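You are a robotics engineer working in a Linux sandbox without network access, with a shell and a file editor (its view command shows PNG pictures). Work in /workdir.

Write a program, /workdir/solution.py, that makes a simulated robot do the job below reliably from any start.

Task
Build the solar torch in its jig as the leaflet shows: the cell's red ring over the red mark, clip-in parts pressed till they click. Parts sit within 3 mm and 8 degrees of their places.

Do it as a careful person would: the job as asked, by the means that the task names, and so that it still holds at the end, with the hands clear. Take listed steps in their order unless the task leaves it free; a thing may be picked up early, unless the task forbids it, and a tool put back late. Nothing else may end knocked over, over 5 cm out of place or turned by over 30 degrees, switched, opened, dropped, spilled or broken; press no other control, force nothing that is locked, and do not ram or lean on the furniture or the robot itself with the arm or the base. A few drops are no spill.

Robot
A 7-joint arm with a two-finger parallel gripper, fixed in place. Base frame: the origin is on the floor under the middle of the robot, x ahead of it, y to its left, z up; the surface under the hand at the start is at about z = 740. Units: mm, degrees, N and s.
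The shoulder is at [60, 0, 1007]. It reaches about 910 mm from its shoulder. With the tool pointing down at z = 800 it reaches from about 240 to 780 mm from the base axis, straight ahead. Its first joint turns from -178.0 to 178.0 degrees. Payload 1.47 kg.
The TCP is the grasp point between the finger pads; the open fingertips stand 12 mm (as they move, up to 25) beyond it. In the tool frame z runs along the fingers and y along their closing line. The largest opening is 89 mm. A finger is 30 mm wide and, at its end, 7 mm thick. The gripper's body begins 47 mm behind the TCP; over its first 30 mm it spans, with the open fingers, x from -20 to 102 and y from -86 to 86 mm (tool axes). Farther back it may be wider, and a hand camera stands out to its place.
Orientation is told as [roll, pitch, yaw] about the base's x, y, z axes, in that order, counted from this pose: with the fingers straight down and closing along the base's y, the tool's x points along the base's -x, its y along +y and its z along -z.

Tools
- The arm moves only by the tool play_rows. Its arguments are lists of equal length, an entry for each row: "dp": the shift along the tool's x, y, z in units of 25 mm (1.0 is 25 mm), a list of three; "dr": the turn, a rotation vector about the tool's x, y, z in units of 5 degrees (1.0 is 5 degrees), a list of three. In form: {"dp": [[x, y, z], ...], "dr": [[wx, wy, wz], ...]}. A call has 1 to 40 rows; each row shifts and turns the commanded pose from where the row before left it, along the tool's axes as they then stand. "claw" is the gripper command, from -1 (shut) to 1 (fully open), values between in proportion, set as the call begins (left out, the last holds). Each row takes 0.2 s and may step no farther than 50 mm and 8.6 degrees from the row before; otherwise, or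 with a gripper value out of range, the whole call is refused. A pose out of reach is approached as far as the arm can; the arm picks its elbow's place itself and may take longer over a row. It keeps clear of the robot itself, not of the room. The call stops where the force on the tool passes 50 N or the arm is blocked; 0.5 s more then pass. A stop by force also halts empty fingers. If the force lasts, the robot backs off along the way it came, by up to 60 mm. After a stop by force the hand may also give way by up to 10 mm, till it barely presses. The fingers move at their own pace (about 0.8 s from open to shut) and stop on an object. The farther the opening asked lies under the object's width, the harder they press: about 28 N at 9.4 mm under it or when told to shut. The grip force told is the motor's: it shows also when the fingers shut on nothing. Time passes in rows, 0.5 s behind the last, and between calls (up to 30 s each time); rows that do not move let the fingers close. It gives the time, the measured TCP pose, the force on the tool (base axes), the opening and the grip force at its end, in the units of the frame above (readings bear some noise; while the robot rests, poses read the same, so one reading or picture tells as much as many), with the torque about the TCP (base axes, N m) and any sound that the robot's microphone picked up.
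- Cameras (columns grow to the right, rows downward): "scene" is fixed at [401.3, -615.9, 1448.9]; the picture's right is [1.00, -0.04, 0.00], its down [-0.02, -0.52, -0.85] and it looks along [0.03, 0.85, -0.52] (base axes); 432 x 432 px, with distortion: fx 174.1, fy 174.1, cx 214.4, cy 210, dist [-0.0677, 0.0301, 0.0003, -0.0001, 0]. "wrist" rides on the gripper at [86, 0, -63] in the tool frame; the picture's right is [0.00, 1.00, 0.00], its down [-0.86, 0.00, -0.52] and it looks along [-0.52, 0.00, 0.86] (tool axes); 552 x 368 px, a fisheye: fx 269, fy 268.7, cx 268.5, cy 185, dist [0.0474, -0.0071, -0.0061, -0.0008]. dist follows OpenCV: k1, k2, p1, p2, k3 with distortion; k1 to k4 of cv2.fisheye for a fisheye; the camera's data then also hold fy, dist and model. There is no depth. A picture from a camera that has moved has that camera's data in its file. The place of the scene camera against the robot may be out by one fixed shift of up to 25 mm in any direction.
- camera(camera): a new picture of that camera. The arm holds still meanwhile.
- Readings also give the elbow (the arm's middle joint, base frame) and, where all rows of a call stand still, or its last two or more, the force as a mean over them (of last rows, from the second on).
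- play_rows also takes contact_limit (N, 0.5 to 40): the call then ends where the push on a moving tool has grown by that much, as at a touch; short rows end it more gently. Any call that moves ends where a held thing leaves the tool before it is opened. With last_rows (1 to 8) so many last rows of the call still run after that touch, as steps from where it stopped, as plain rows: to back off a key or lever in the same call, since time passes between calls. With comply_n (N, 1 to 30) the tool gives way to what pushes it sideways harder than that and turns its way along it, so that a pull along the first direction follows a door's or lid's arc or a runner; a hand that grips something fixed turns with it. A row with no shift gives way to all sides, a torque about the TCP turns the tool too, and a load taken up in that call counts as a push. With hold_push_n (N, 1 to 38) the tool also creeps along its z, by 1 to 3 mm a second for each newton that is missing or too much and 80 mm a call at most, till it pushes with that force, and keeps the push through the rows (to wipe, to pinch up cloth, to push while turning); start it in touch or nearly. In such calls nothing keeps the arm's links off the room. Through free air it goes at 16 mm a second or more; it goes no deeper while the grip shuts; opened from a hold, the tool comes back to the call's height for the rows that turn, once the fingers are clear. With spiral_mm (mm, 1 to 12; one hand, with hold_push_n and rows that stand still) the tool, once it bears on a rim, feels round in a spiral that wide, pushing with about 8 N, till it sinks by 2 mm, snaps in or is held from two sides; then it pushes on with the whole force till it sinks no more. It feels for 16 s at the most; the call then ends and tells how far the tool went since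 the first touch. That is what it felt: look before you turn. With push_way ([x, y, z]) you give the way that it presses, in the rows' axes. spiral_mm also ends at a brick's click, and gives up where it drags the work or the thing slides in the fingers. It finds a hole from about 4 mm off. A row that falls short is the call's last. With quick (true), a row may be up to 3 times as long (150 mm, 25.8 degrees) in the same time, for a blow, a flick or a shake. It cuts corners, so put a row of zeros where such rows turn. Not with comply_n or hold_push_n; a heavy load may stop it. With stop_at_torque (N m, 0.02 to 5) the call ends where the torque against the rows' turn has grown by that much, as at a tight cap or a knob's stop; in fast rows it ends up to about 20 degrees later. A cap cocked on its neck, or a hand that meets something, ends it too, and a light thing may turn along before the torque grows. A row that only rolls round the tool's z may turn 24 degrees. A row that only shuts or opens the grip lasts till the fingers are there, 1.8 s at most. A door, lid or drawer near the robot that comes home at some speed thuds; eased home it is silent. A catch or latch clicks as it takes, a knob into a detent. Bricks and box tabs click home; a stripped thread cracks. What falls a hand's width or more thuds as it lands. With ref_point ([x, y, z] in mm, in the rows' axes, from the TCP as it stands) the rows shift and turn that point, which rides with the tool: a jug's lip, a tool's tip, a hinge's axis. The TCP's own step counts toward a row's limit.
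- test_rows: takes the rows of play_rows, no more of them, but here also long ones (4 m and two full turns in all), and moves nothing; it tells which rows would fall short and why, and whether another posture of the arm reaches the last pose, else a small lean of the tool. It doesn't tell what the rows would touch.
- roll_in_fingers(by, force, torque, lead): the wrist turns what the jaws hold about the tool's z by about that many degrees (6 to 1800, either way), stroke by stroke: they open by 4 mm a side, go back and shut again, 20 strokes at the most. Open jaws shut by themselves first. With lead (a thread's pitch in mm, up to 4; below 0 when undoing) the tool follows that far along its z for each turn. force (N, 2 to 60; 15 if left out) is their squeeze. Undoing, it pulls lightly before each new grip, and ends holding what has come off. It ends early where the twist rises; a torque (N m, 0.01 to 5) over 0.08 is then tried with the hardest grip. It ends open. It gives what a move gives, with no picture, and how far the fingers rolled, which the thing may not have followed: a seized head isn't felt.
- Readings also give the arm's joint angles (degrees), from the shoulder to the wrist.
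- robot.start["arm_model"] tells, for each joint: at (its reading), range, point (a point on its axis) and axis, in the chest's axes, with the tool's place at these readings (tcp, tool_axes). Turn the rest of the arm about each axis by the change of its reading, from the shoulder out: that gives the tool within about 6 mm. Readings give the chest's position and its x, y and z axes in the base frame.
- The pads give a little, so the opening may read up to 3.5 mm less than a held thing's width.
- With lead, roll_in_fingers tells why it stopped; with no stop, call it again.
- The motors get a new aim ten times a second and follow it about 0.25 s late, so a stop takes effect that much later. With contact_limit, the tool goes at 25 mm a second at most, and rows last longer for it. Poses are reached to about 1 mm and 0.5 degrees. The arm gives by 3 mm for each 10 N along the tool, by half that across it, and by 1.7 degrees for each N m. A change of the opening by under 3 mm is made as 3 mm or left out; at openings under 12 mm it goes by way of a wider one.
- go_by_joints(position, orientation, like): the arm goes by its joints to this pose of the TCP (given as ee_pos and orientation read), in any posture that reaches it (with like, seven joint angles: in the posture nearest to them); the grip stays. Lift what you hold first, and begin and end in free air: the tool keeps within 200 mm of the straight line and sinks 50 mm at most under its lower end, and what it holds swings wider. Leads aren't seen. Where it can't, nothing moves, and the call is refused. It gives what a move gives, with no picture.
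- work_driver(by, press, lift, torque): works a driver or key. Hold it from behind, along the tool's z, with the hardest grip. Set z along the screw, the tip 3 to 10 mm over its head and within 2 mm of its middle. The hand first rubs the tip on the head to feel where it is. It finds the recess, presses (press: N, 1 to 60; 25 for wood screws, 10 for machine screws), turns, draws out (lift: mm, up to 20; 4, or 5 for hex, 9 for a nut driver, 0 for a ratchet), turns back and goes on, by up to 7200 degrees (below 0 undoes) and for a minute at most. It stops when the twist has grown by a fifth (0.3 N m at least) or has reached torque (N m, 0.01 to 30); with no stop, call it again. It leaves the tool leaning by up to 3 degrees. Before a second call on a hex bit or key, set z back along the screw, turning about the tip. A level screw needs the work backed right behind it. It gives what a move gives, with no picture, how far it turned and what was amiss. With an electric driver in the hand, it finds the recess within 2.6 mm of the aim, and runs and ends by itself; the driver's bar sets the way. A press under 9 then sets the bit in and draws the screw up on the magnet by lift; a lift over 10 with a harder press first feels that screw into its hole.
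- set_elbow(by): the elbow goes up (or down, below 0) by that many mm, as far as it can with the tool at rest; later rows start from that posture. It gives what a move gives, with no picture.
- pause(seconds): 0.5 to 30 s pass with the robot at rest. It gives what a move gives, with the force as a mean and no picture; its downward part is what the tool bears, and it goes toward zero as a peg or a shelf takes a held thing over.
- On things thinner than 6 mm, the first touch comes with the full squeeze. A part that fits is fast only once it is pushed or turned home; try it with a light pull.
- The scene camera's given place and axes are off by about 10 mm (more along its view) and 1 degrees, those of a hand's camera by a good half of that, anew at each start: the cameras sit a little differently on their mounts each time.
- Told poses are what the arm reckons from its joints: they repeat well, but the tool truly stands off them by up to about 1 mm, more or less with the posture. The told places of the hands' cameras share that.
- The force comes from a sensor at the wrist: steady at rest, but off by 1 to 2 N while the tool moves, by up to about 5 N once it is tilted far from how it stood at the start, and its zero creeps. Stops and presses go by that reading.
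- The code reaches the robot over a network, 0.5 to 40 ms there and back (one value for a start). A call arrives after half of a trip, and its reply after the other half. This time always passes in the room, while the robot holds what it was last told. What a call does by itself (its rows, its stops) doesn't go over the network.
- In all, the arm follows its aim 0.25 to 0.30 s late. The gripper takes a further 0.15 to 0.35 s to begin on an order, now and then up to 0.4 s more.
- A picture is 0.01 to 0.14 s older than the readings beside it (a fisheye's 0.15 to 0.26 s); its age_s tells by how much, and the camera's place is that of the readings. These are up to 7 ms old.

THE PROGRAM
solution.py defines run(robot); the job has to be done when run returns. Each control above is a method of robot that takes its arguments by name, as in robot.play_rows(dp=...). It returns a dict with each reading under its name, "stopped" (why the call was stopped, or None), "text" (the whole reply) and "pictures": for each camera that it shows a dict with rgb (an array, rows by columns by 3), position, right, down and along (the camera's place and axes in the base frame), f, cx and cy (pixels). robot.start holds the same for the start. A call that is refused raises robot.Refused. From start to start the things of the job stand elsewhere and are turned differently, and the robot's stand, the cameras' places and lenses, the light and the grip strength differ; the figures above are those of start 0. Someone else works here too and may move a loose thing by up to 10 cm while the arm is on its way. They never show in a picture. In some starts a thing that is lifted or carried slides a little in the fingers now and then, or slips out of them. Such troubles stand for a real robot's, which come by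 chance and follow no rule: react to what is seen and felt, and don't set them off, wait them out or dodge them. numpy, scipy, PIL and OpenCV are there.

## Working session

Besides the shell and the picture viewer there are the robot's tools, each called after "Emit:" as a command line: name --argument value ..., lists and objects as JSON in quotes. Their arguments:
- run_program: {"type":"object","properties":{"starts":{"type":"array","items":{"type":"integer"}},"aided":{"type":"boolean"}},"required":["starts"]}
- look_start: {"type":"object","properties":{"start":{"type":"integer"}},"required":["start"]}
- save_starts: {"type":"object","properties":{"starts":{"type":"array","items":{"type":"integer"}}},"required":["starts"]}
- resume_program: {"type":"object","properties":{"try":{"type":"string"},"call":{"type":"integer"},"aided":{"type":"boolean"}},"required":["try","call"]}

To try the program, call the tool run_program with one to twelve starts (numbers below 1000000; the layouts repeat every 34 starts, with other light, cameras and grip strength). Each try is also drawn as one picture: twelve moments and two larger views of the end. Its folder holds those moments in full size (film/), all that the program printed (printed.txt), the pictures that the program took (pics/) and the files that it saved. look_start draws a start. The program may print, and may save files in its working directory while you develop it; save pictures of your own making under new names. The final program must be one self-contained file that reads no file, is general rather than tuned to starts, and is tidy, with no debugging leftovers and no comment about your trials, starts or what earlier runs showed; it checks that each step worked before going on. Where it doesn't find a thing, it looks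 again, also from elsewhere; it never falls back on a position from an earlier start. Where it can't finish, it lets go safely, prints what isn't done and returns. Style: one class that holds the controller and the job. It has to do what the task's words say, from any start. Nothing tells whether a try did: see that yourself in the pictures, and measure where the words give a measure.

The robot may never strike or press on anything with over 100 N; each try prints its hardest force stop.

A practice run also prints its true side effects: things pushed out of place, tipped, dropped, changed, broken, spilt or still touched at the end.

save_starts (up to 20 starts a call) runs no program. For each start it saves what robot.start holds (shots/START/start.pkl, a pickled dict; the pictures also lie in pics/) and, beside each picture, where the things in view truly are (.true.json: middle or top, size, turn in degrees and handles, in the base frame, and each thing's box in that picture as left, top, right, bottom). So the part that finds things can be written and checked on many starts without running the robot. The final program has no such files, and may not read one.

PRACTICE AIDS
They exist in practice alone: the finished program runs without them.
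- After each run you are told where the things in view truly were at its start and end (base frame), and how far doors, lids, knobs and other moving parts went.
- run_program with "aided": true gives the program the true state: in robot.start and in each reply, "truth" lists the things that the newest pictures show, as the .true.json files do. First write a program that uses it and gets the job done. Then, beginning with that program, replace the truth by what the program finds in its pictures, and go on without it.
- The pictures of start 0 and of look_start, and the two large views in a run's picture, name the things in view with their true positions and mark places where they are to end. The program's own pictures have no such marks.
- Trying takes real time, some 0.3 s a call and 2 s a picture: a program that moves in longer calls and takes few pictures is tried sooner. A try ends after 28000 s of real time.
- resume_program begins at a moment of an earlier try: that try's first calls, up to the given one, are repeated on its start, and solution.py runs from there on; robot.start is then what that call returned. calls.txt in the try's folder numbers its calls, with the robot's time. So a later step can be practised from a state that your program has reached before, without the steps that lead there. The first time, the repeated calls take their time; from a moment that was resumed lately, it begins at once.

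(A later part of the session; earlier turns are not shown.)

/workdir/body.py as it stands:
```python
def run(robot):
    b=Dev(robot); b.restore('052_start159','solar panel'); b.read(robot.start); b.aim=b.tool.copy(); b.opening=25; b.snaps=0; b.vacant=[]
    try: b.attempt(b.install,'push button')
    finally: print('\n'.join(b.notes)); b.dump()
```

```bash
cd /workdir && cat src/e_survey.py
```

```text
    # ------------------------------------------------------------------------------ the survey

    def things(self, *left_out):
        return [(FIGURES[name], frame) for name, frame in self.where.items() if name not in left_out]

    def plan(self, views, images, centre, height, extent, step=2.0):
        """A map from above, merged from an image for each of several views."""
        frame = centre @ shift(z=self.table + height - centre[2, 3])
        ranges = (-extent[0], extent[0]), (-extent[1], extent[1])
        maps = [plan_view(view, image, frame, *ranges, step) for view, image in zip(views, images)]
        return sum(part * seen for part, seen in maps) / (sum(seen for _, seen in maps) + 1e-3)

    def match(self, views, images, outline, centre, height, extent, angles, count=1):
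        """The best places for an outline round a centre: the score and the frame on the bench of each."""
        matches = best_matches(self.plan(views, images, centre, height, extent), outline, angles, count, 2.0)
        corner = centre @ shift(-extent[0], -extent[1], self.table - centre[2, 3])
        return [(score, corner @ pose((2.0 * column, 2.0 * row, 0), angle)) for score, column, row, angle in matches]

    def camera_over(self, point, height, yaw, pitch=0.0, ahead=0.0):
        """The tool's pose with the camera this high over the bench and a point this far ahead of it."""
        goal = hand((0, 0, 0), yaw, pitch)
        eye = np.array([*point[:2], self.table + height]) - ahead * turn([0, 0, yaw])[:, 0]
        goal[:3, 3] = eye - goal[:3, :3] @ CAMERA[:3, 3]
        return goal

    def bench_bearing(self):
        """The direction in which the bench lies, from the pictures of the start."""
        pictures = self.robot.start["pictures"]
        views = [self.plain_view(pictures["scene"]), self.wrist_view(pictures["wrist"], self.tool[:3, 3], self.gap)]
        bench = self.plan(views, [cover(view, "bench") for view in views], pose(), 0, (700, 700), 10.0)
        xs, ys = np.meshgrid(np.arange(-700, 700, 10.0), np.arange(-700, 700, 10.0))
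        weight = bench * (np.abs(np.hypot(xs, ys) - 550) < 150)
        return float(np.degrees(np.arctan2((weight * ys).sum(), (weight * xs).sum())))

    def spot_jig(self, views, centre):
        (score, frame), = self.match(views, [cover(view, "grey") for view in views], rectangle(107, 39), centre, 8,
                                     (300, 400), range(0, 180, 3))
        if score < 0.7:
            return None
        plate = self.fit(views[-1:], [self.target(JIG_PLATE, frame, (10, 10, 8, 0, 0, 5))], (8, 5, 3))
        fits = [self.fit(views[-1:], [self.target(JIG, plate.frame @ pose(yaw=yaw), (3, 3, 3, 0, 0, 1))], (2, 2))
                for yaw in (0, 180)]
        best = max(fits, key=lambda fit: fit.score)
        return best.frame if plate.score > 0.4 and best.score > 0.3 else None

    def find_jig(self):
        """Sweeps the bench from above till the jig shows."""
        bearing = self.bench_bearing()
        for count, offset in enumerate((0, 18, -18, 36, -36, 54, -54)):
            centre = pose(yaw=bearing + offset) @ shift(x=600)
            goal = self.camera_over(centre[:3, 3], 320, bearing + offset + 180, 18, -20)
            if count == 0:
                self.swing_to(hand(goal[:3, 3], bearing + 180))
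            self.move(goal)
            found = self.spot_jig([self.look()], centre)
            if found is not None and np.linalg.norm(found[:2, 3] - centre[:2, 3]) < 220:
                self.jig = found @ shift(z=self.table - found[2, 3])
                return
        raise Trouble("the jig was not found")

    def calibrate(self):
        """Looks at the jig from all round, fits the camera's mount and the jig's place, and returns the pictures."""
        middle, views = self.jig[:3, 3], []
        first = heading(self.jig)
        if wrap(first - azimuth(middle)) < 0:
            first += 180
        for yaw, pitch, height, ahead in ((-45, 0, 190, 60), (0, 28, 200, 0), (0, 0, 150, 85), (90, 0, 150, 55),
                                          (90, 28, 200, 0), (180, 0, 150, 85), (180, 28, 200, 0), (225, 0, 190, 60)):
            self.move(self.camera_over(middle, height, first + yaw, pitch, ahead))
            views.append(self.look())
        plate = self.target(JIG_PLATE, self.jig, (20, 20, 0, 0, 0, 5))
        self.fit(views, [plate], (30, 22, 14, 8, 4), calibrate=True)
        jig = self.fit(views, [self.target(JIG, plate.frame, (5, 5, 3, 0, 0, 2))], (4, 3, 2, 2), calibrate=True)
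        if jig.score < 0.35:
            raise Trouble("the camera could not be set up on the jig")
        self.jig, self.table, self.torch = jig.frame, jig.frame[2, 3], jig.frame @ shift(-0.8, 0, 40)
        return views

    def feel_height(self):
        """Touches the jig's plate with the fingertips and corrects the heights that the camera gave."""
        error = self.touch(self.jig @ hand((-25, 0, 8 + tip_depth(0)), 180))
        if abs(error) > 3:
            self.survey()
            raise Miss("something lies on the jig")
        lift = shift(z=error)
        self.mount, self.jig, self.table = inverse(lift) @ self.mount, lift @ self.jig, self.table + error
        self.where, self.torch = {name: lift @ frame for name, frame in self.where.items()}, lift @ self.torch
        self.note("height", round(error, 2))

    def overview(self, y=0):
        """Three pictures from above that cover the kit, or the strip of the bench that lies so far behind the jig."""
        spots = [apply(self.jig, (x, y, 0)) for x in (-190, 0, 190)]
        if np.linalg.norm(spots[0] - self.tool[:3, 3]) > np.linalg.norm(spots[2] - self.tool[:3, 3]):
            spots.reverse()
        self.set_gap(OPEN)
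        views = []
        for spot in spots:
            self.travel(self.camera_over(spot, 300, heading(self.jig) - 90, 18, 105))
            views.append(self.look())
        return views

    def survey(self, closer=()):
        """Finds the holder, the leaflet and the parts that are still loose, and maps what else is on the bench."""
        views = self.overview()
        self.where["jig"] = self.jig
        self.spot_holder(views)
        edge = self.where["holder"] @ shift(y=120)
        (_, frame), = self.match(views, [cover(view, "other") for view in views], rectangle(210, 12),
                                 pose(edge[:3, 3], heading(self.jig)), 0, (340, 66), range(-9, 10))
        self.where["leaflet"] = frame @ shift(y=-14)
        loose = [name for name in ("yellow shell", "green shell", "push button", "reflector") if name not in self.done]
        self.where = {name: frame for name, frame in self.where.items() if name not in loose}
        for name in loose:
            fits = self.spot(name, views + list(closer) * (name in ROUND), self.jig, BENCH)
            if fits:
                self.where[name] = fits[0].frame
        self.map_bench(views)
        return views

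    def spot_holder(self, views):
        (score, frame), = self.match(views, [cover(view, "grey") for view in views], rectangle(120, 45),
                                     self.jig @ shift(y=160), 14, (280, 160), range(-24, 25, 3))
        holder = self.fit(views, [self.target(HOLDER, frame, (8, 8, 0, 0, 0, 4))], (8, 5, 3, 2))
        if score < 0.6 or holder.score < 0.3:
            raise Trouble("the parts holder was not found")
        self.where["holder"] = holder.frame
        for name, spec in PARTS.items():
            if spec.home is not None and name not in self.taken:
                self.where[name] = holder.frame @ spec.home

    def map_bench(self, views):
        """Notes where the bench is bare, and where things stand that are no part of the job."""
        xs, ys = np.meshgrid(np.arange(-400, 400, 4.0), np.arange(-260, 260, 4.0))
        self.cells = apply(self.jig, np.dstack([xs, ys, 0 * xs]))
        maps = [[plan_view(view, image, self.jig, (-400, 400), (-260, 260), 4.0)[0]
                 for image in (cover(view, "bench") * view.clear, unknown(view, self.things()))] for view in views]
        self.bare = cv2.medianBlur((np.max([bench for bench, _ in maps], 0) > 0.5).astype(np.uint8), 3)
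        strange = (1 - self.bare) * (np.max([new for _, new in maps], 0) > 0.5)
        for figure, frame in self.things():
            local = apply(inverse(frame), self.cells)
            for body in figure.bulk:
                low, high = body.corners.min(0)[:2] - 14, body.corners.max(0)[:2] + 14
                strange[((local[..., :2] > low) & (local[..., :2] < high)).all(2)] = 0
        strange = cv2.morphologyEx(strange, cv2.MORPH_OPEN, np.ones((4, 4))) * (ys > -120)
        outline = self.cells[(strange - cv2.erode(strange, np.ones((3, 3)))) > 0]
        self.clutter = np.vstack([outline + UP * height for height in (5, 20, 38)])

    # --------------------------------------------------------------------------- finding a part

    def evidence(self, name, views):
        """For each picture, an image of what speaks for a part: its colour, or else edges that nothing explains."""
        colours = PARTS[name].colours
        if not colours:
            return [unexplained(view, self.things(name), name == "lens") for view in views]
        alike = [(FIGURES[other], frame) for other, frame in self.where.items() if other != name and (
            other == "leaflet" or other in PARTS and colours[0] in PARTS[other].colours and other not in self.done)]
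        return [tint(view, colours) * unknown(view, alike) * (0.6 + 0.4 * unknown(view, self.things(name)))
                for view in views]

    def spot(self, name, views, centre, extent):
        """The fits of a part at the places where it may lie in these pictures, the likeliest first."""
        spec, fields = PARTS[name], self.evidence(name, views)
        images = fields if spec.colours else [np.linalg.norm(field, axis=2) for field in fields]
        angles = [0] if name in ROUND else range(0, 180, 4)
        blobs = [(score * self.belonging(name, frame), frame)
                 for score, frame in self.match(views, images, spec.outline, centre, 14, extent, angles, 24)]
        fits = []
        for score, frame in sorted(blobs, key=lambda blob: -blob[0])[:5]:
            near = best_views(views, frame[:3, 3] + 14 * UP)
            if score >= 0.05 and len(near) > (name in self.astray):
                close = [views[k] for k in near]
                fit = self.best_fit(name, close, self.guesses(name, close, [fields[k] for k in near], frame))
                fit.rank = score ** 0.25 * fit.score * self.belonging(name, fit.frame)
                fits.append(fit)
        return sorted((fit for fit in fits if fit.rank > 0.1), key=lambda fit: -fit.rank)

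    def guesses(self, name, views, fields, blob):
        """Rough frames of a part that shows as a blob on the map of the bench."""
        spec, astray = PARTS[name], name in self.astray
        corners = np.vstack([body.corners for body in spec.figure.bulk])
        if not spec.colours:
            start = scatter(corners, blob[:3, 3], 50 if astray else 18, 50, 0)
            return search_circles(views, fields, spec.circles, start)
        flips = (0, 180) if "shell" in name else (0, 90) if name == "switch board" else (0,)
        floors = {self.support(apply(blob, (x, y, 0))) for x, y in [(0, 0)] + spec.outline * astray}
        frames = [blob @ pose((x, 0, z), yaw) @ spec.rest for x, z, yaw in product((-7, 0, 7), floors, flips)]
        if not astray:
            return frames
        points = self.insides(name)
        start = scatter(corners, blob[:3, 3], 60, 15 if "shell" in name else 50, 35)
        middle, found = shift(z=points[:, 2].mean()), search_filled(views, fields, points, start)
        if "shell" in name:
            found += [along_axis((frame @ middle)[:3, 3], frame[:3, 0]) @ inverse(middle) for frame in found]
        frames += [frame @ pose(yaw=yaw) for frame in found for yaw in flips]
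        return frames + [frame @ turned_over(spec.figure) for frame in frames if spec.under]

    @staticmethod
    def insides(name):
        return inner_points(PARTS[name].figure.bulk[:1 + ("shell" in name)])

    def best_fit(self, name, views, guesses):
        """The best fit from several rough places, shaken a little so that it settles on the right edges."""
        best = max((self.refine(name, views, guess) for guess in guesses), key=lambda fit: fit.score)
        if name == "reflector" or name in self.astray:
            for nudge in NUDGES[2 * ("shell" not in name):]:
                best = max(best, self.refine(name, views, best.frame @ nudge), key=lambda fit: fit.score)
        return best

    def belonging(self, name, frame):
        """From 0 to 1: how likely a thing at this place is the part and not a like one of a neighbouring kit."""
        x, y, _ = apply(inverse(self.jig), frame[:3, 3])
        shares = (1, 0.1, 0) if name == "lens" else (1, 0.3, 0) if name in ROUND else (1, 0.8, 0.5)
        return 1.0 if y < -120 else np.interp(abs(x), (262, 290, 360), shares) * (y < 260)

    def support(self, point):
        """The height over the bench of the plate or pocket that lies under a point."""
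        for name, middle, half, top in FLOORS:
            if (np.abs(apply(inverse(self.where[name]), point)[:2] - middle) < half).all():
                return top
        return 0

    def refine(self, name, views, frame, free=True):
        """Fits a part to the pictures from a rough place; one that has gone astray may lie in any way."""
        spec, astray = PARTS[name], name in self.astray
        figure = spec.under if frame[2, 2] < 0 and spec.under else spec.figure
        screens = [(FIGURES[other], self.where[other]) for other in ("jig", "holder", "green shell", "yellow shell")
                   if other in self.where and other not in self.done and not ("shell" in name and "shell" in other)]
        if name == "reflector":
            target = self.target(figure, frame, (3, 3, 3, 0, 8, 8), frame)
        elif free and astray and len(views) > 1:
            target = self.target(figure, frame, (4, 4, 4, 8 * (name not in SPINNING), 6, 4), frame)
        else:
            rise = 3 * (name in ROUND and len(views) > 1)
            target = self.target(figure, frame, (5, 5, rise, 0, 0, 4 * (name not in ROUND)))
        fit = self.fit(views, [target], (7, 4, 2.5, 2)[name == "reflector":], screens)
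        if name in SPINNING:
            fit.frame = along_axis(fit.frame[:3, 3], fit.frame[:3, 0])
        if name == "lens" and astray:
            fit.score = self.glassy(views, fit)
        corners = apply(fit.frame, np.vstack([body.corners for body in figure.bulk]))
        foot, highest = corners[corners[:, 2].argmin()], 60 if astray else 20
        height = foot[2] - self.table - self.support(foot)
        fit.score *= np.interp(height, (-10, -4, highest, highest + 15), (0, 1, 1, 0))
        if spec.mark and figure is spec.figure and (astray and len(views) > 1 or name == "reflector"):
            telling = fit.matched[depth_in(spec.mark, fit.points) > 0]
            fit.score *= min(1, (telling.sum() + 1) / (len(telling) + 4) / 0.4)
        if astray and spec.colours:
            colours = [tint(view, spec.colours) for view in views]
            share = np.mean(sorted(filled(views, colours, apply(fit.frame, self.insides(name))))[-2:])
            fit.score = (share * fit.score) ** (0.5 if figure is spec.figure and figure is not PANEL else 0.9)
        if astray:
            inside = apply(inverse(self.jig) @ fit.frame, self.insides(name))
            fit.score *= np.interp(max(depth_in(body, inside).max() for body in JIG.bulk), (2.5, 5), (1, 0.3))
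        if astray and name == "switch board":       # its black switch shows from above alone
            middle = apply(fit.frame, [(x, y, 10.5 * (figure is BOARD)) for x, y in rectangle(4.3, 4.3)])
            black = filled(views, [cover(view, "black") for view in views], middle)
            fit.score *= np.sqrt(min(1, 0.3 + max(black)) if figure is BOARD else 1 - np.mean(black))
        if any(np.linalg.norm((fit.frame - frame)[:3, 3]) < 12 for frame in self.vacant):
            fit.score = 0.0
        return fit

    def glassy(self, views, fit):
        """How much a fit looks like the lens: a rim round a grey face. Seen edge on, any straight line would pass."""
        inside = apply(fit.frame, np.vstack([hoop(0, radius, None, count=16).points for radius in (13, 20)]))
        found, count, greys = 0, 0, []
        for view, matched in zip(views, fit.per_view):
            eye, at = view.pose[:3, 3], pixels(view, inside)
            face = abs(unit(eye - fit.frame[:3, 3]) @ fit.frame[:3, 0])
            found, count = found + face * matched.sum(), count + face * len(matched)
            shown = (sample(view.clear, at) > 0.9) & ~concealed(self.things("lens"), inside, eye)
            greys.extend(sample(cover(view, "grey"), at)[shown])
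        return found / max(40, count) * sum(greys) / max(1, len(greys))

    @staticmethod
    def ring_ahead(views, frame):
        """Whether a cell's red ring lies on the side to which the x of its frame points."""
        half = np.vstack([hoop(x, 6, None, count=8).points for x in range(10, 32, 2)])
        ahead, behind = (sum(filled(views, [cover(view, "orange") for view in views], apply(frame, half * way)))
                         for way in (1, -1))
        return ahead > behind

    def blue_above(self, views, frame):
        """Whether a panel's blue face, and not its black back, lies on the side to which the z of its frame points."""
        blue = [cover(view, "blue") - 0.25 for view in views]       # glare may hide the blue in one of the pictures
        facing = [unit(view.pose[:3, 3] - frame[:3, 3]) @ frame[:3, 2] for view in views]
        return np.dot(facing, filled(views, blue, apply(frame, self.insides("solar panel")))) > 0

    def settled(self, name, views, fit):
        """The final frame of a fit: level where the part seems to lie flat, and turned the right way round."""
        frame, rest, over = fit.frame, PARTS[name].rest, turned_over(FIGURES[name])
        if name == "push button" and frame[:3, 2] @ self.where.get(name, rest)[:3, 2] < 0:     # its ends look alike
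            frame = frame @ over
        if name == "solar panel" and name in self.astray and not self.blue_above(views, frame):
            frame = frame @ over
        if name in self.astray and name != "reflector":
            if name in ("solar panel", "push button") and frame[2, 2] < 0:
                rest = over
            lying = frame @ inverse(rest)
            floor = max(self.support(apply(lying, (x, y, 0))) for x, y in rectangle(6, 6))
            level = pose((*lying[:2, 3], self.table + floor), heading(lying)) @ rest
            if lying[2, 2] > np.cos(np.radians(11)) and abs(level[2, 3] - frame[2, 3]) < 2.2:
                frame = self.refine(name, views, level, free=False).frame
        if name == "cell":
            return frame if self.ring_ahead(views, frame) else frame @ pose(yaw=180)
        if name in ("switch board", "solar panel") and frame[:3, 0] @ self.torch[:3, 0] < 0:
            return frame @ pose(yaw=180)
        return frame

    def view_of(self, point, yaw, ahead):
        """A picture from the upright hand with a point this far ahead of the camera."""
        for height in (183, 220, 260, 300):
            goal = self.camera_over(point, height, yaw, 0, ahead)
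            if abs(wrist_angle(goal)) > 160:
                goal = self.camera_over(point, height, yaw + 180, 0, ahead)
            if self.passes([goal]):
                break
        self.travel(goal)
        return self.look()

    def close_views(self, name, frame):
        if name == "reflector" or name in self.astray:
            yaws = heading(self.jig) - 90 + np.array([-115, 0, 115]) * np.copysign(1, wrist_angle(self.tool))
            return [self.view_of(apply(frame, (-8 * (name == "reflector"), 0, 0)), yaw, 80) for yaw in yaws]
        if name == "push button":
            yaws = heading(self.jig) - 90 + np.array([-90, 90]) * np.copysign(1, wrist_angle(self.tool))
            return [self.view_of(frame[:3, 3], yaw, 60) for yaw in yaws]
        ahead = {"lens": 90, "green shell": 70, "yellow shell": 70}.get(name, 40)
        return [self.view_of(frame[:3, 3], heading(frame) + self.side(name), ahead)]

    @staticmethod
    def side(name):
        """The hand's yaw against a part: the camera stands over the torch's head, but over its body for the lens."""
        return 0 if name == "lens" else 180

    def nests(self, name, views, lead):
        """Rough frames of a part that may have come down on the torch or the holder, where it makes a poor blob."""
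        spec, fields, seat = PARTS[name], self.evidence(name, views), self.torch @ PARTS[name].seat
        nests = [] if spec.home is None else [self.where["holder"] @ spec.home]
        if np.linalg.norm((seat - lead)[:2, 3]) < 60:
            nests += [shift(z=z) @ seat for z in (0, 4, 8)] + self.guesses(name, views, fields, shift(z=-8) @ seat)
        if name == "lens":
            spots = apply(self.where["holder"], list(product(range(30, 120, 2), range(-45, 45, 2), [16])))
            nests += search_circles(views, fields, spec.circles, (spots, np.array([spec.rest[:3, :3]] * len(spots))))
        return nests

    def identify(self, name, views, lead):
        """The best fit of a part at a rough place or round about it."""
        guesses = [lead] + (self.nests(name, views, lead) if name in self.astray else [])
        fits = [self.best_fit(name, views, guesses)]
        if name in self.astray or fits[0].score < PARTS[name].sure + 0.2 * (len(views) > 2):
            fits += self.spot(name, views, pose(lead[:3, 3]), (150, 150))[:1]
        for fit in fits:
            fit.score *= self.belonging(name, fit.frame) ** 0.25
        return max(fits, key=lambda fit: fit.score)

    def find(self, name):
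        """A part's exact frame. It looks where the part was last seen, then round about, then over the whole bench."""
        leads = [self.where[name]] if name in self.where else []
        sweeps = [self.survey, partial(self.overview, -130), partial(self.overview, 60)]
        self.set_gap(OPEN)
        self.mind_elbow()
        for _ in range(16):
            if not leads:
                if not sweeps:
                    break
                self.astray.add(name)
                leads = [fit.frame for fit in self.spot(name, sweeps.pop(0)(), self.jig, BENCH)[:3]]
                leads.append(self.torch @ PARTS[name].seat)
            lead = leads.pop(0)
            views = self.close_views(name, lead)
            best = self.identify(name, views, lead)
            swung = len(views) == 1 and abs(heading(inverse(lead) @ best.frame)) > 25
            self.note("looked", name, round(best.score, 2), sh(inverse(self.jig) @ best.frame))
            if swung or np.linalg.norm((best.frame - lead)[:2, 3]) > 25:
                if best.score > 0.7 * PARTS[name].sure:
                    leads.insert(0, best.frame)
            elif best.score >= PARTS[name].sure:
                self.where[name] = self.settled(name, views, best)
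                return self.where[name]
        raise Trouble(f"the {name} was not found")
```

```bash
cd /workdir && cat src/f_handle.py src/g_job.py src/z_run.py
```

```text
    # ------------------------------------------------------------------------ choosing a grip

    def surroundings(self, left_out, extra):
        """All that the hand must not touch."""
        bench = [box((-450, 450), (-300, 300), (-20, 0))], self.jig
        things = [(figure.bulk, frame) for figure, frame in self.things(*left_out)]
        return gather([bench, *things, *extra], self.clutter)

    def choose(self, grips, world, best=None):
        """The grip with the most merit: room round the hand, as far as it is of use, less its cost."""
        hands, worlds = {}, {}
        for grip in sorted(grips, key=lambda grip: grip.cost):
            needed = (-np.inf if best is None else best.merit) + grip.cost / 20
            if needed >= ENOUGH_ROOM:
                break
            width, grip.room = grip.hold.width, ENOUGH_ROOM
            if id(grip.hold) not in worlds:
                worlds[id(grip.hold)] = world([(grip.hold.avoid, grip.part)])
            for gap in (grip.opening, width):
                if gap not in hands:
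                    hands[gap] = gather([(gripper(gap), pose())])
                if grip.room > needed:
                    grip.room = min(grip.room, distance(worlds[id(grip.hold)], hands[gap], grip.tool))
            if grip.room > needed and self.overhangs(grip.tool):
                grip.room -= 0.5
            if grip.room > needed and self.reachable(grip.tool):
                best, grip.merit = grip, grip.room - grip.cost / 20
        return best

    def overhangs(self, goal):
        """Whether the hand's body comes to stand over things of another job, which may be tall."""
        points = np.vstack([self.clutter + UP * height for height in (55, 110)])
        return any((depth_in(body, apply(inverse(tool), points)) > -8).any()
                   for tool in (goal, self.backed(goal)) for body in gripper(OPEN)[6:])

    def reachable(self, goal):
        """Whether the arm can lean the hand into a pose."""
        if lean_of(goal) < 12:
            return True
        above = self.backed(goal)
        path = self.path_to(above, 60) + self.path_to(goal, 60, above)
        path = path[::-1][::len(path) // 40 + 1][::-1]
        reply = self.robot.test_rows(**self.rows(path))
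        return "would fall short" not in reply

    def backed(self, goal):
        """A pose drawn back along the fingers, towards the height for travel."""
        return goal @ shift(z=np.clip((self.table + CLEAR_HEIGHT - goal[2, 3]) / min(goal[2, 2], -0.1), -90, -20))

    def grip(self, cost, tool, part, hold, spare, direct=False, rise=0.0):
        """A pose of the tool at a hold on a part's frame, with the spare opening on the way there.

        A direct grip can set the part in the torch. With a rise, the fingers begin so much higher and feel their way.
        """
        tool, wrist = shift(z=rise) @ tool, abs(wrist_angle(tool))
        cost += lean_of(tool) / 30 + (12 - spare) / 3 + wrist / 400 + max(0, wrist - 150) ** 2 / 40
        cost += sum(np.interp(np.linalg.norm((tool - old)[:3, 3]), (3, 15, 25), (15, 11, 0))
                    for old in self.failed if abs(tool[:3, 1] @ old[:3, 1]) > 0.95)
        return SimpleNamespace(cost=cost, tool=tool, part=part, hold=hold, opening=hold.width + spare, direct=direct,
                               rise=rise)

    def direct_grips(self, name, frame):
        """The grips square to a part that can set it in the torch."""
        spec, grips = PARTS[name], []
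        hold, astray, depth = spec.grip, name in self.astray, tip_depth(spec.grip.width) - OVERLAP
        slides = (0, -10, 10) if "shell" in name else (0, -6, 6) if astray and name in ("cell", "solar panel") else (0,)
        highs = (0, 8) if name == "green shell" else (RISE / 2,) if astray and name == "lens" else (0,)
        for like, side, slide, high, spare in product(spec.likes, (0, 180), slides, highs, (12, 7)):
            part = frame @ like
            square = part @ hold.frame @ hand((slide, 0, high + depth), self.side(name) + side)
            if lean_of(square) < 45 and not (name == "reflector" and overreach(square)):
                tool = within_reach(square)
                askew = abs(np.degrees(tool[:3, 1] @ square[:3, 2])) * (name not in SPINNING)
                cost = side / 180 + abs(slide) / 5 + high + askew + 3 * abs(tool[2, 1])
                grips.append(self.grip(cost, tool, part, hold, spare, True, RISE * (astray and hold.thin)))
        return grips

    def other_grips(self, name, frame):
        """Slanted and off-centre grips at any hold. The part then has to be laid down and taken again."""
        spec, grips = PARTS[name], []
        for (number, hold), slant, side, offset in product(enumerate(spec.holds), np.arange(-180, 180, 7.5), (0, 180),
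                                                           (0, -6, 6, -11, 11, -13.5, 13.5)):
            if (abs(offset) in (6, 11) if hold.thin else abs(offset) > 11 or slant % 15) or (
                    name == "lens" and abs(slant) > 45 and abs(slant) != 90):
                continue
            depth = (1.5 if hold.thin else OVERLAP) - tip_depth(hold.width)
            grasp = hold.frame @ hand((0, 0, 0), 0, slant) @ pose(yaw=side) @ shift(offset, 0, depth)
            parts = [frame @ like for like in spec.likes]
            parts = [part for part in parts if lean_of(part @ grasp) <= LEAN and not overreach(part @ grasp)]
            if not parts:
                continue
            if name == "lens":      # held square to its face it can't go into its slot, but only to a freer place
                laying = 40 / (1 + len(self.failed)) ** 2 if abs(slant) == 90 else abs(slant) / 10
            else:
                laying = min(cost for cost, _ in layings(spec, inverse(grasp), hold))
            for part, spare in product(parts, (12, 6)):
                cost = 20 + number / 2 + laying + abs(offset) / 10 + 3 * abs((part @ grasp)[2, 1])
                grips.append(self.grip(cost, part @ grasp, part, hold, spare, rise=RISE * hold.thin))
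        return grips

    def plan_grip(self, name, frame, *left_out):
        """The best grip for a part, were some other things out of the way."""
        world = partial(self.surroundings, (name, *left_out))
        best = self.choose(self.direct_grips(name, frame), world)
        if best is None or best.merit < ENOUGH_ROOM - 1:
            best = self.choose(self.other_grips(name, frame), world, best)
        if best is None:
            raise Trouble(f"the hand can't get at the {name}")
        return best

    # ------------------------------------------------------------------------ holding a part

    def pick(self, name, grip):
        """Takes a part and lifts it."""
        self.note("grip", name, round(grip.room, 1), round(grip.cost, 1), grip.direct, grip.hold.width, grip.opening, sh(inverse(grip.part) @ grip.tool), round(lean_of(grip.tool)))
        if grip.room < -3:
            raise Trouble(f"the fingers have no room at the {name}")
        self.failed.append(grip.tool)
        self.set_gap(grip.opening)
        self.travel(self.backed(grip.tool))
        self.move(grip.tool @ shift(z=-45), 15)
        frame = self.where[name]
        last = self.refine(name, [self.look()], frame)
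        self.note("last look", sh(inverse(frame) @ last.frame), round(last.score, 2))
        if max(last.score, last.share) < 0.5 * PARTS[name].sure or np.linalg.norm((last.frame - frame)[:3, 3]) > 4:
            raise Miss(f"the {name} is no longer where it was")
        if not self.close_on(grip, PARTS[name].squeeze):
            self.vacant += [frame] * (name == "lens" and name in self.astray and grip.direct)
            self.astray.add(name)
            raise Miss(f"the fingers did not get hold of the {name}")
        self.holding = SimpleNamespace(name=name, hold=grip.hold, width=grip.hold.width, direct=grip.direct,
                                       frame=squared(inverse(self.tool) @ grip.part, grip.hold))
        self.failed.clear()
        self.taken.add(name)
        self.astray.discard(name)
        del self.where[name]
        self.move(shift(z=25) @ self.tool, 5)
        self.check_grip()

    def close_on(self, grip, squeeze):
        """Feels the open fingers down round a part and shuts them; tells whether they hold it."""
        width, self.zero = grip.hold.width, self.force.copy()
        if self.feel(grip.tool @ shift(z=-6), step=3):
            return False
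        self.align(grip.tool @ shift(z=-6))
        met = self.feel(grip.tool, step=1.5)
        if met and self.tool[2, 3] > grip.tool[2, 3] + 1.5:
            return False
        if met or grip.rise:
            sweep = tip_depth(width) - tip_depth(grip.opening)      # the fingertips reach further as they shut
            if not met:
                self.feel(shift(z=-1.5 * grip.rise) @ grip.tool @ shift(z=sweep), step=0.7)
            self.move(self.tool @ shift(z=-sweep))
        self.set_gap(width - squeeze)
        self.play([], 2)
        if not self.grips(width):
            self.set_gap(grip.opening)
        return self.grips(width)

    def pinches(self):
        """Whether anything at all is between the fingers."""
        return self.reply["finger_force"] > 5 and self.gap > 2

    def grips(self, width):
        return self.pinches() and -3.5 < self.gap - width < 2.5

    def check_grip(self):
        if not self.grips(self.holding.width):
            raise Miss(f"the {self.holding.name} has slipped")

    def check_held(self):
        """Looks at the held part, and follows it if it has slid down or swung between the fingers."""
        self.check_grip()
        held, view = self.holding, self.look()
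        spec, swings = PARTS[held.name], held.name in SWINGING or not held.direct
        if held.width < 15:
            view.rgb = 24 * np.sqrt(view.rgb)       # a small part lies in the shadow of the fingers
        pivot, slack, fits = shift(z=tip_depth(self.gap) - 4), (1, 0.5, 2.5, 0.3, 4 if swings else 0.3, 0.3), []
        for drop, swing in product((0, 3, 6), (0, -7, 7, -14, 14, -21, 21) if swings else (0,)):
            start = pivot @ pose((0, 0, drop), pitch=swing) @ inverse(pivot) @ held.frame
            fit = self.fit([view], [self.target(spec.in_hand or spec.figure, start, slack, pivot, True)])
            slide = inverse(pivot) @ fit.frame @ inverse(held.frame) @ pivot
            fit.drop, fit.swing = slide[2, 3], abs(turn_vector(slide[:3, :3])[1])
            fits.append(fit)
        best = max(fits, key=lambda fit: fit.score - 0.02 * abs(fit.drop) - 0.006 * fit.swing)
        self.note("held", held.name, round(best.drop, 1), round(best.swing, 1), round(best.score, 2))
        if best.score < 0.2:
            raise Miss(f"the {held.name} does not sit right in the fingers")
        if best.drop > 2 or best.swing > 3.5:
            held.frame = best.frame
        if held.name == "reflector" and abs(elevation(held.frame[:3, 0])) > 8:
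            raise Miss("the reflector has swung in the fingers")

    def release(self, room=9.0):
        """Opens the fingers a little and draws them back."""
        self.set_gap(max(self.gap, self.holding.width) + room)
        self.holding = None
        self.move(self.tool @ shift(z=-35), 5)

    def free_spot(self, length):
        """The place on the bare bench, in front of the jig, with the most room round a part of this length."""
        bare = self.bare.copy()
        for figure, frame in self.things():
            for body in figure.bulk:
                corners = (apply(inverse(self.jig) @ frame, body.corners)[:, :2] + [400, 260]) / 4
                cv2.fillConvexPoly(bare, cv2.convexHull(corners.astype(np.int32)), 0)
        bare = cv2.erode(bare, np.ones((1, max(1, int(length - 40) // 4))))
        room = 4 * cv2.distanceTransform(bare, cv2.DIST_L2, 5)
        away = np.linalg.norm(apply(inverse(self.jig @ shift(y=-105)), self.cells) * [1, 2, 0], axis=2)
        return self.cells.reshape(-1, 3)[np.argmax(np.minimum(room, 65) - 0.1 * away)]

    def set_aside(self):
        """Lays what the hand holds on the bare bench. The lens goes back into its slot in the holder."""
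        held, world = self.holding, partial(self.surroundings, ())
        spec = PARTS[held.name]
        if held.name == "lens" and self.grips(held.width) and abs(held.frame[2, 0]) < 0.85:
            slots = [self.where["holder"] @ spec.home @ pose(yaw=yaw) for yaw in (0, 180)]
            place = self.choose([self.grip(0, shift(z=7) @ slot @ inverse(held.frame), slot, held.hold, 9)
                                 for slot in slots], world)
            if place is not None and self.lower_into(place.part, 7.5):
                self.astray.add(held.name)
                return self.release()
        spot = self.free_spot(np.ptp(spec.outline, axis=0)[0])
        options = [self.grip(cost + number // 2, pose(spot, heading(self.jig) + yaw) @ tool, pose(), held.hold, 9)
                   for cost, tool in layings(spec, held.frame, held.hold)
                   for number, yaw in enumerate((0, 180, 45, 135, 225, 315))]
        goal = (self.choose(options, world) or options[0]).tool
        self.note("aside", sh(inverse(self.jig) @ goal @ held.frame), round(lean_of(goal)))
        self.travel(shift(z=30) @ goal, 25)
        self.align(shift(z=30) @ goal, 0.5, 3)
        if not self.pinches():
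            raise Miss(f"the {held.name} has left the fingers")
        self.zero = self.force.copy()
        self.feel(shift(z=2) @ goal, 2, 3) or self.feel(shift(z=-9) @ goal, 1.5, 0.7)
        self.where[held.name] = self.tool @ held.frame
        tilted = (self.where[held.name] @ inverse(spec.rest))[2, 2] < 0.99
        if tilted or spec.home is not None or not self.grips(held.width):
            self.astray.add(held.name)
        self.release()

    def lower_into(self, seat, gate):
        """Lowers the held part into a seat, feeling round where it stands on something; tells whether it went in."""
        held = self.holding
        spec = PARTS[held.name]
        self.travel(shift(z=spec.hover + 22) @ seat @ inverse(held.frame), 25)
        for count, (dx, dy) in enumerate(SEARCH):
            self.check_held()
            goal = seat @ shift(dx, dy) @ inverse(held.frame)
            self.zero = self.force.copy()
            if self.feel(shift(z=spec.hover) @ goal, step=3):
                raise Miss(f"the {held.name} met something over its seat")
            self.align(shift(z=spec.hover) @ goal)
            self.zero = self.force.copy()
            self.feel(shift(z=-2.5) @ goal)
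            self.check_grip()
            height = (self.tool @ held.frame)[2, 3] - seat[2, 3]
            tips = apply(self.tool, [(x, 0, tip_depth(self.gap)) for x in (-15, 15)])[:, 2].min() - self.torch[2, 3]
            self.note("lowered", dx, dy, sh(inverse(seat) @ self.tool @ held.frame), round(tips, 1), self.reply.get("heard"))
            if height < gate or (spec.ledge is not None and -2.6 < tips - spec.ledge < 1.2 + 0.25 * count):
                self.move(shift(z=0.4) @ self.tool)
                self.where[held.name] = seat
                return True
            self.move(shift(z=spec.hover + 5 - height) @ self.tool, 3)
        return False

    def take(self, name):
        """Finds a part and picks it up, after putting aside a loose part that leaves the fingers no room."""
        grip = self.plan_grip(name, self.find(name))
        for other in LOOSE:
            if grip.merit < 1 and other != name and other in self.where and other not in self.done:
                if self.plan_grip(name, self.where[name], other).merit > grip.merit + 0.7:
                    self.put_away(other)
                    grip = self.plan_grip(name, self.find(name))
        self.pick(name, grip)

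    def put_away(self, name):
        self.pick(name, self.plan_grip(name, self.find(name)))
        self.set_aside()

    def fetch(self, name):
        """Takes a part in a grip that can set it in the torch."""
        for _ in range(5):
            self.take(name)
            if self.holding.direct:
                return
            self.set_aside()
        raise Trouble(f"the {name} could not be turned for the torch")

    # ---------------------------------------------------------------------------- the assembly

    def clear_jig(self):
        """Puts aside the small parts that lie on the jig or close by it."""
        room = gather([([box((-112, 112), (-50, 50), (0, 60))], self.jig)])
        for name in ("reflector", "push button"):
            if name in self.where and distance(room, gather([(FIGURES[name].bulk, pose())]), self.where[name]) < 8:
                self.put_away(name)
        self.feel_height()

    def measure_torch(self, shell):
        """Looks where the torch stands, as it has a little play in the jig, and returns the picture."""
        self.set_gap(OPEN)
        view = self.view_of(apply(self.torch, (20, 0, 0)), heading(self.torch) + 180, 65)
        inside = [(PARTS[name].figure, self.torch @ PARTS[name].seat) for name in self.done
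                  if list(PARTS).index(name) > list(PARTS).index(shell)]
        target = self.target(PARTS[shell].figure, self.torch, (1.5, 1.5, 0, 0, 0, 0.7))
        fit = self.fit([view], [target], (4, 2.5, 2), inside)
        self.note("torch", sh(inverse(self.jig) @ fit.frame), round(fit.score, 2))
        if fit.score > 0.4:
            self.torch = fit.frame
        return view

    def insert(self, name):
        if not self.lower_into(self.torch @ PARTS[name].seat, PARTS[name].gate):
            raise Miss(f"the {name} does not go into its seat")
        self.vacant.clear()
        self.release()

    def lies_in_seat(self, name, frame, height):
        """Whether a part's frame is that of its seat, or stands straight over it by no more than a height."""
        off = inverse(self.torch @ PARTS[name].seat) @ frame
        skew = min(np.linalg.norm(turn_vector((off @ like)[:3, :3])) for like in PARTS[name].likes)
        return np.linalg.norm(off[:2, 3]) < 2.5 and off[2, 3] < height and skew < (10 if name == "push button" else 6)

    def stands_home(self, name):
        """Touches a part from above, presses a clip-in part till it clicks, and tells whether it is down."""
        spec, down = PARTS[name], True
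        for x, top, yaw in spec.tops:
            height = first = self.touch(self.torch @ hand((x, 0, top + tip_depth(0)), yaw))
            if spec.clips and height < 9:
                height -= self.press(36)
            self.note("top", name, round(first, 1), round(height, 1), self.snaps)
            self.move(shift(z=14) @ self.tool, 5)
            down &= abs(height) < 1.7
            if first < -3.5 and x == spec.tops[0][0]:
                self.vacant.append(self.torch @ spec.seat)
        return down and (self.snaps > 0 or not spec.clips)

    def looks_home(self, name):
        """Whether a picture shows the part in its seat."""
        view = self.measure_torch("yellow shell" if "yellow shell" in self.done + [name] else "green shell")
        seat = self.torch @ PARTS[name].seat
        fit = self.fit([view], [self.target(PARTS[name].figure, seat, (2, 2, 1, 1, 2, 2))], (4, 2.5, 2))
        self.note("seated", name, sh(inverse(seat) @ fit.frame), round(fit.score, 2))
        if name == "cell":
            return self.ring_ahead([view], seat)
        return bool(PARTS[name].tops) or (fit.score > 0.3 and self.lies_in_seat(name, fit.frame, 2))

    def install(self, name):
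        """Sets a part in the torch, unless it has come to lie there already, and checks that it is home."""
        there = name in self.astray and self.lies_in_seat(name, self.find(name), 7 if PARTS[name].clips else 1.7)
        if not there:
            self.fetch(name)
            self.insert(name)
        if not (self.stands_home(name) and self.looks_home(name)):
            self.astray.add(name)
            if there and name == "push button" and not self.snaps:      # only one of its ends clips in
                self.where[name] = self.where[name] @ turned_over(BUTTON)
            raise Miss(f"the {name} is not home")
        self.done.append(name)
        self.where.update({other: self.torch @ PARTS[other].seat for other in self.done})

    # --------------------------------------------------------------------------------- the job

    def free_hand(self):
        """Lays down what the hand still holds and draws it back from the bench."""
        held = self.holding
        if held is not None and not self.pinches():
            lost = self.tool @ held.frame
            self.where[held.name] = pose((*lost[:2, 3], self.table), heading(lost)) @ PARTS[held.name].rest
            self.astray.add(held.name)
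            self.holding = None
        if self.tool[2, 3] < self.table + CLEAR_HEIGHT - 20:
            self.move(self.backed(self.tool), 10)
        if self.holding is not None:
            self.set_aside()

    def attempt(self, step, *arguments):
        """Does a step; after a mishap it frees the hand and begins the step anew."""
        for _ in range(10):
            try:
                self.free_hand()
                return step(*arguments)
            except (Miss, self.robot.Refused) as mishap:
                print(f"Trying again: {mishap}.")
        raise Trouble("a step failed again and again")

    def build(self):
        try:
            self.attempt(self.find_jig)
            self.attempt(self.survey, self.attempt(self.calibrate))
            self.attempt(self.clear_jig)
            for name in PARTS:
                self.snaps, self.vacant = 0, []
                self.attempt(self.install, name)
            print("The torch is built.")
        except (Trouble, self.robot.Refused) as trouble:
            print(f"Stopped: {trouble}. Not fitted: {', '.join(name for name in PARTS if name not in self.done)}.")
        try:
            self.attempt(self.set_gap, OPEN)
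            self.move(shift(z=50) @ self.tool)
        except (Trouble, self.robot.Refused) as trouble:
            print(f"The hand could not be drawn clear: {trouble}.")


def run(robot):
    TorchBuilder(robot).build()
```

```bash
cd /workdir && cat dev.py | head -60; cat devhook.py; cat full.py; cat drops.py; cat res.py; ls runs | tail -30; df -h . | tail -1
```

```text
import glob,pickle,sys,types,os
import numpy as np, cv2
from mont import mont
np.set_printoptions(suppress=True,linewidth=200,precision=2)
src=''.join(open(f).read() for f in sorted(glob.glob('/workdir/src/*.py')))
open('/workdir/_S.py','w').write(src)
from _S import *
import _S
class FakeRobot:
    def __init__(s,start=0): s.start=pickle.load(open(f'/workdir/shots/{start}/start.pkl','rb'))
def builder(start=0): return TorchBuilder(FakeRobot(start))
def oldviews(b,run,idx,bias=(0,0,0)):
    out=[]
    for i in idx:
        d=pickle.load(open(f'{run}/p{i:03d}.pkl','rb')); p=d['pictures']['wrist']
        R=np.array([p['right'],p['down'],p['along']]).T@CAMERA[:3,:3].T
        out.append(b.wrist_view(p,p['position']-R@CAMERA[:3,3]-bias,d['last']['finger_gap']))
    return out
def overlay(view,items,S=3,reach=2,crop=True,gamma=1,pad=14,size=None,others=()):
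    im=cv2.resize((255*(view.rgb/255)**gamma).astype(np.uint8),None,fx=S,fy=S,interpolation=cv2.INTER_CUBIC)[...,::-1].copy()
    U=[]
    for fig,fr in items:
        t=trace_edges(fig,fr,view,reach,[(view.hand,view.tool),*others])
        if not len(t): continue
        at=pixels(view,apply(fr,t[:,:3])); U.append(at)
        ok=(np.abs(((at-t[:,3:5])*t[:,5:7]).sum(1))<.9)&(t[:,7]>.3)
        for u,o in zip(at,ok):
            cv2.circle(im,tuple(((u+.5)*S*8-4).astype(int)),8,(255,0,255) if o else (0,0,255),-1,cv2.LINE_AA,3)
    if crop and U:
        U=np.vstack(U);a=np.maximum(U.min(0)-pad,0).astype(int)*S;c=(U.max(0)+pad).astype(int)*S
        im=im[a[1]:c[1],a[0]:c[0]]
    if size:
        k=min(size[0]/im.shape[1],size[1]/im.shape[0]); im=cv2.resize(im,None,fx=k,fy=k,interpolation=cv2.INTER_AREA if k<1 else cv2.INTER_CUBIC)
    return im
def show(f): return f'{f[:3,3].round(2)} yaw {heading(f):.2f} pitch {-np.degrees(np.arcsin(f[2,0])):.2f} roll {np.degrees(np.arctan2(f[2,1],f[2,2])):.2f}'
def mshow(m):
    d=inverse(CAMERA)@m; return f'{d[:3,3].round(2)} {turn_vector(d[:3,:3]).round(2)}'
def loadlog(run):
    d=pickle.load(open(run+'/log.pkl','rb')); b=builder(0)
    for k,v in d['state'].items(): setattr(b,k,v)
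    vs=[]
    for l in d['log']:
        v=b.wrist_view(l['pic'],l['pos'],l['gap']); v.tag=l['tag']; v.truth={t['name']:t for t in l['truth'] or []}; v.t=l['t']; vs.append(v)
    return b,vs
def raw(v,gamma=1): return (255*(v.rgb/255)**gamma).astype(np.uint8)[...,::-1].copy()
def grid(ims,cols,name):
    h=max(i.shape[0] for i in ims); w=max(i.shape[1] for i in ims); rows=(len(ims)+cols-1)//cols
    out=np.zeros((rows*h,cols*w,3),np.uint8)
    for k,i in enumerate(ims):
        out[k//cols*h:k//cols*h+i.shape[0],k%cols*w:k%cols*w+i.shape[1]]=i
    cv2.imwrite('/workdir/v/'+name+'.png',out); return out.shape
def truth_things(b,vs):
    T=b.truth; ov=vs[9:12]
    sc,f=b.match(ov,'grey',rectangle(120,45),b.jig@shift(y=150),14,(260,160),range(-15,16,3))
    H=b.fit(ov,[b.target(HOLDER,f,(8,8,0,0,0,4))],(8,5,3,2)).frame
    g,y=T['green torch shell'],T['yellow torch shell']
    return [(JIG,b.jig),(HOLDER,H),(CELL,H@shift(-75,-24,18)),(BOARD,H@shift(-5,20,22)),(PANEL,H@shift(-75,22,22)),(LENS,H@shift(104,14,26)),
      (GREEN,pose((*g['centre'][:2],b.table+22.5),g['yaw'],-4.2)),(YELLOW,pose((*y['centre'][:2],b.table),y['yaw']))]


import pickle as _pk, sys as _sys, os as _os
class _Counting:
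    def __init__(s,r,n=0): s.r=r; s.n=n; s.start=r.start; s.Refused=r.Refused; s.trace=[]
    def __getattr__(s,k):
        f=getattr(s.r,k)
        def g(**kw):
            d=f(**kw); s.n+=1
            if k!='camera': s.trace.append((s.n,k,{a:b for a,b in kw.items() if a not in('dp','dr')},{a:b for a,b in d.items() if a not in('pictures','truth')}))
            return d
        return g
class Dev(TorchBuilder):
    log=None
    def __init__(self,robot):
        super().__init__(_Counting(robot)); self.log=[]; self.notes=[]; self.truth={}; self.marks={}
    def look(self):
        d=self.robot.camera(camera="wrist"); p=d["pictures"]["wrist"]
        tag=getattr(self,'tag',None) or '/'.join(_sys._getframe(k).f_code.co_name for k in (2,1))
        self.log.append(dict(tag=tag,pic=p,pos=self.tool[:3,3].copy(),gap=self.gap,truth=d.get('truth'),mount=self.mount.copy(),t=self.reply['time'],n=self.robot.n))
        self.truth={**self.truth,**{t['name']:t for t in d.get('truth') or []}}
        return self.wrist_view(p,self.tool[:3,3],self.gap)
    def state(self):
        import copy
        return copy.deepcopy({k:v for k,v in self.__dict__.items() if k not in('robot','log','marks','reply','views','notes')})
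    def mark(self,name):
        self.marks[name]=(self.robot.n,self.state()); print('MARK',name,self.robot.n,'t',self.reply['time'])
    def restore(self,run,name):
        n,st=_pk.load(open(f'/workdir/runs/{run}/log.pkl','rb'))['marks'][name]
        self.__dict__.update(st); self.robot.n=n
    def note(self,*w):
        self.notes.append(f"{self.robot.n} "+' '.join(str(x) for x in w))
    def attempt(self,step,*a):
        def logged(*a):
            try: return step(*a)
            except Trouble as e: self.note('!!',type(e).__name__,e); raise
        r=super().attempt(logged,*a)
        self.marks[a[0] if a and isinstance(a[0],str) else step.__name__]=(self.robot.n,self.state()); return r
    def say(self,what,ref=None):
        f=self.tool if ref is None else inverse(ref)@self.tool
        y,l=yaw_and_lean(f); extra=[w for w in self.reply['text'].split('\n') if 'heard' in w or 'stopp' in w]
        print(self.robot.n,what,f[:3,3].round(2),'yaw',round(y,2),'lean',l[:2].round(2),'F',(self.force-self.zero).round(1),'gap',self.gap,*extra)
    def dump(self):
        _pk.dump(dict(log=self.log,state=self.state(),marks=self.marks,trace=self.robot.trace,notes=self.notes),open('log.pkl','wb'))
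def sh(f): return '(%.1f %.1f %.1f y%.1f p%.1f r%.1f)'%(*f[:3,3],heading(f),-np.degrees(np.arcsin(f[2,0])),np.degrees(np.arctan2(f[2,1],f[2,2])))
np.set_printoptions(suppress=True,precision=2)
def run(robot):
    b=Dev(robot)
    try: b.build()
    finally: b.dump()
class Dropper(Dev):
    """dev only: lets go of each part once on its way to the jig"""
    which=None
    def __init__(self,robot):
        super().__init__(robot); self.dropped=set(); self.rng=np.random.default_rng(int(abs(robot.start['pictures']['scene']['position'][0])*1000)%99991+SEED)
    def insert(self,name):
        if name in self.dropped or (self.which and name not in self.which): return super().insert(name)
        self.dropped.add(name); held=self.holding
        goal=shift(z=PARTS[name].hover+22)@self.torch@PARTS[name].seat@inverse(held.frame)
        start,end=(shift(z=max(0,self.table+CLEAR_HEIGHT-f[2,3]))@f for f in (self.aim,goal))
        path=self.path_to(start,20)+self.path_to(end,25,start)
        k=int(self.rng.integers(1,max(2,len(path)-5)))
        self.opening=held.width+16
        if not self.play(path[:k]): raise Miss("real slip")
        self.play(path[k:k+4],2,claw=2*self.opening/OPEN-1); self.aim=self.tool.copy()
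        self.note('DROP',name,k,len(path),sh(inverse(self.jig)@self.tool))
        self.free_hand(); self.marks['drop '+name]=(self.robot.n,self.state())
        raise Miss('dropped on purpose')
    def attempt(self,step,*a):
        try: return super().attempt(step,*a)
        except Trouble as e:
            if not a or not isinstance(a[0],str) or a[0] in('green shell','yellow shell'): raise
            print('GIVEUP',a[0],e); self.note('GIVEUP',a[0],e); self.done.append(a[0]); self.where.pop(a[0],None); self.free_hand()
SEED=5
import builtins
def print(*a):
    if 'on purpose' not in str(a): builtins.print(*a)
def run(robot):
    b=Dropper(robot)
    try: b.build()
    finally: b.dump()
# res.py RUN MARK [part] [all]: builds a dev solution that goes on from a mark of an earlier run (finds the mark by the call's time)
import sys,pickle,os,glob
jobs={}
for a in sys.argv[1:]:
    run,mark=a.split(':'); d=pickle.load(open(f'runs/{run}/log.pkl','rb'))
    mark=[m for m in d['marks'] if m.startswith(mark)][0]
    n=d['marks'][mark][0]; t=[r['time'] for k,_,_,r in d['trace'] if k<=n and 'time' in r][-1]
    jobs[run,mark]=t; print(run,mark,'call',n,'t',t)
open('body.py','w').write(f'''JOBS={jobs!r}
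def run(robot):
    b=Dev(robot); (run,mark),_=min(JOBS.items(),key=lambda j:abs(j[1]-robot.start['time'])+np.linalg.norm(_pk.load(open('/workdir/runs/'+j[0][0]+'/log.pkl','rb'))['marks'][j[0][1]][1]['tool'][:3,3]-b.tool[:3,3]))
    b.restore(run,mark); b.vacant=[]; b.read(robot.start); b.aim=b.tool.copy()
    name=mark[5:] if mark.startswith('drop ') else [p for p in PARTS if p not in b.done][0]
    try: b.snaps=0; b.attempt(b.install,name); print('OK',name)
    except Trouble as e: print('FAILED',e)
    finally: b.dump()
''')
os.system('./build.sh body.py')
052_start156
052_start157
052_start159
052_start160
052_start161
053_start159
054_start145
054_start158
054_start162
054_start163
054_start164
054_start165
054_start166
054_start167
054_start168
054_start169
055_start170
055_start173
055_start176
055_start179
055_start182
055_start185
056_start186
056_start187
056_start188
056_start189
056_start190
056_start191
056_start192
056_start193
/dev/vda        252G   14G   68G  18% /
```

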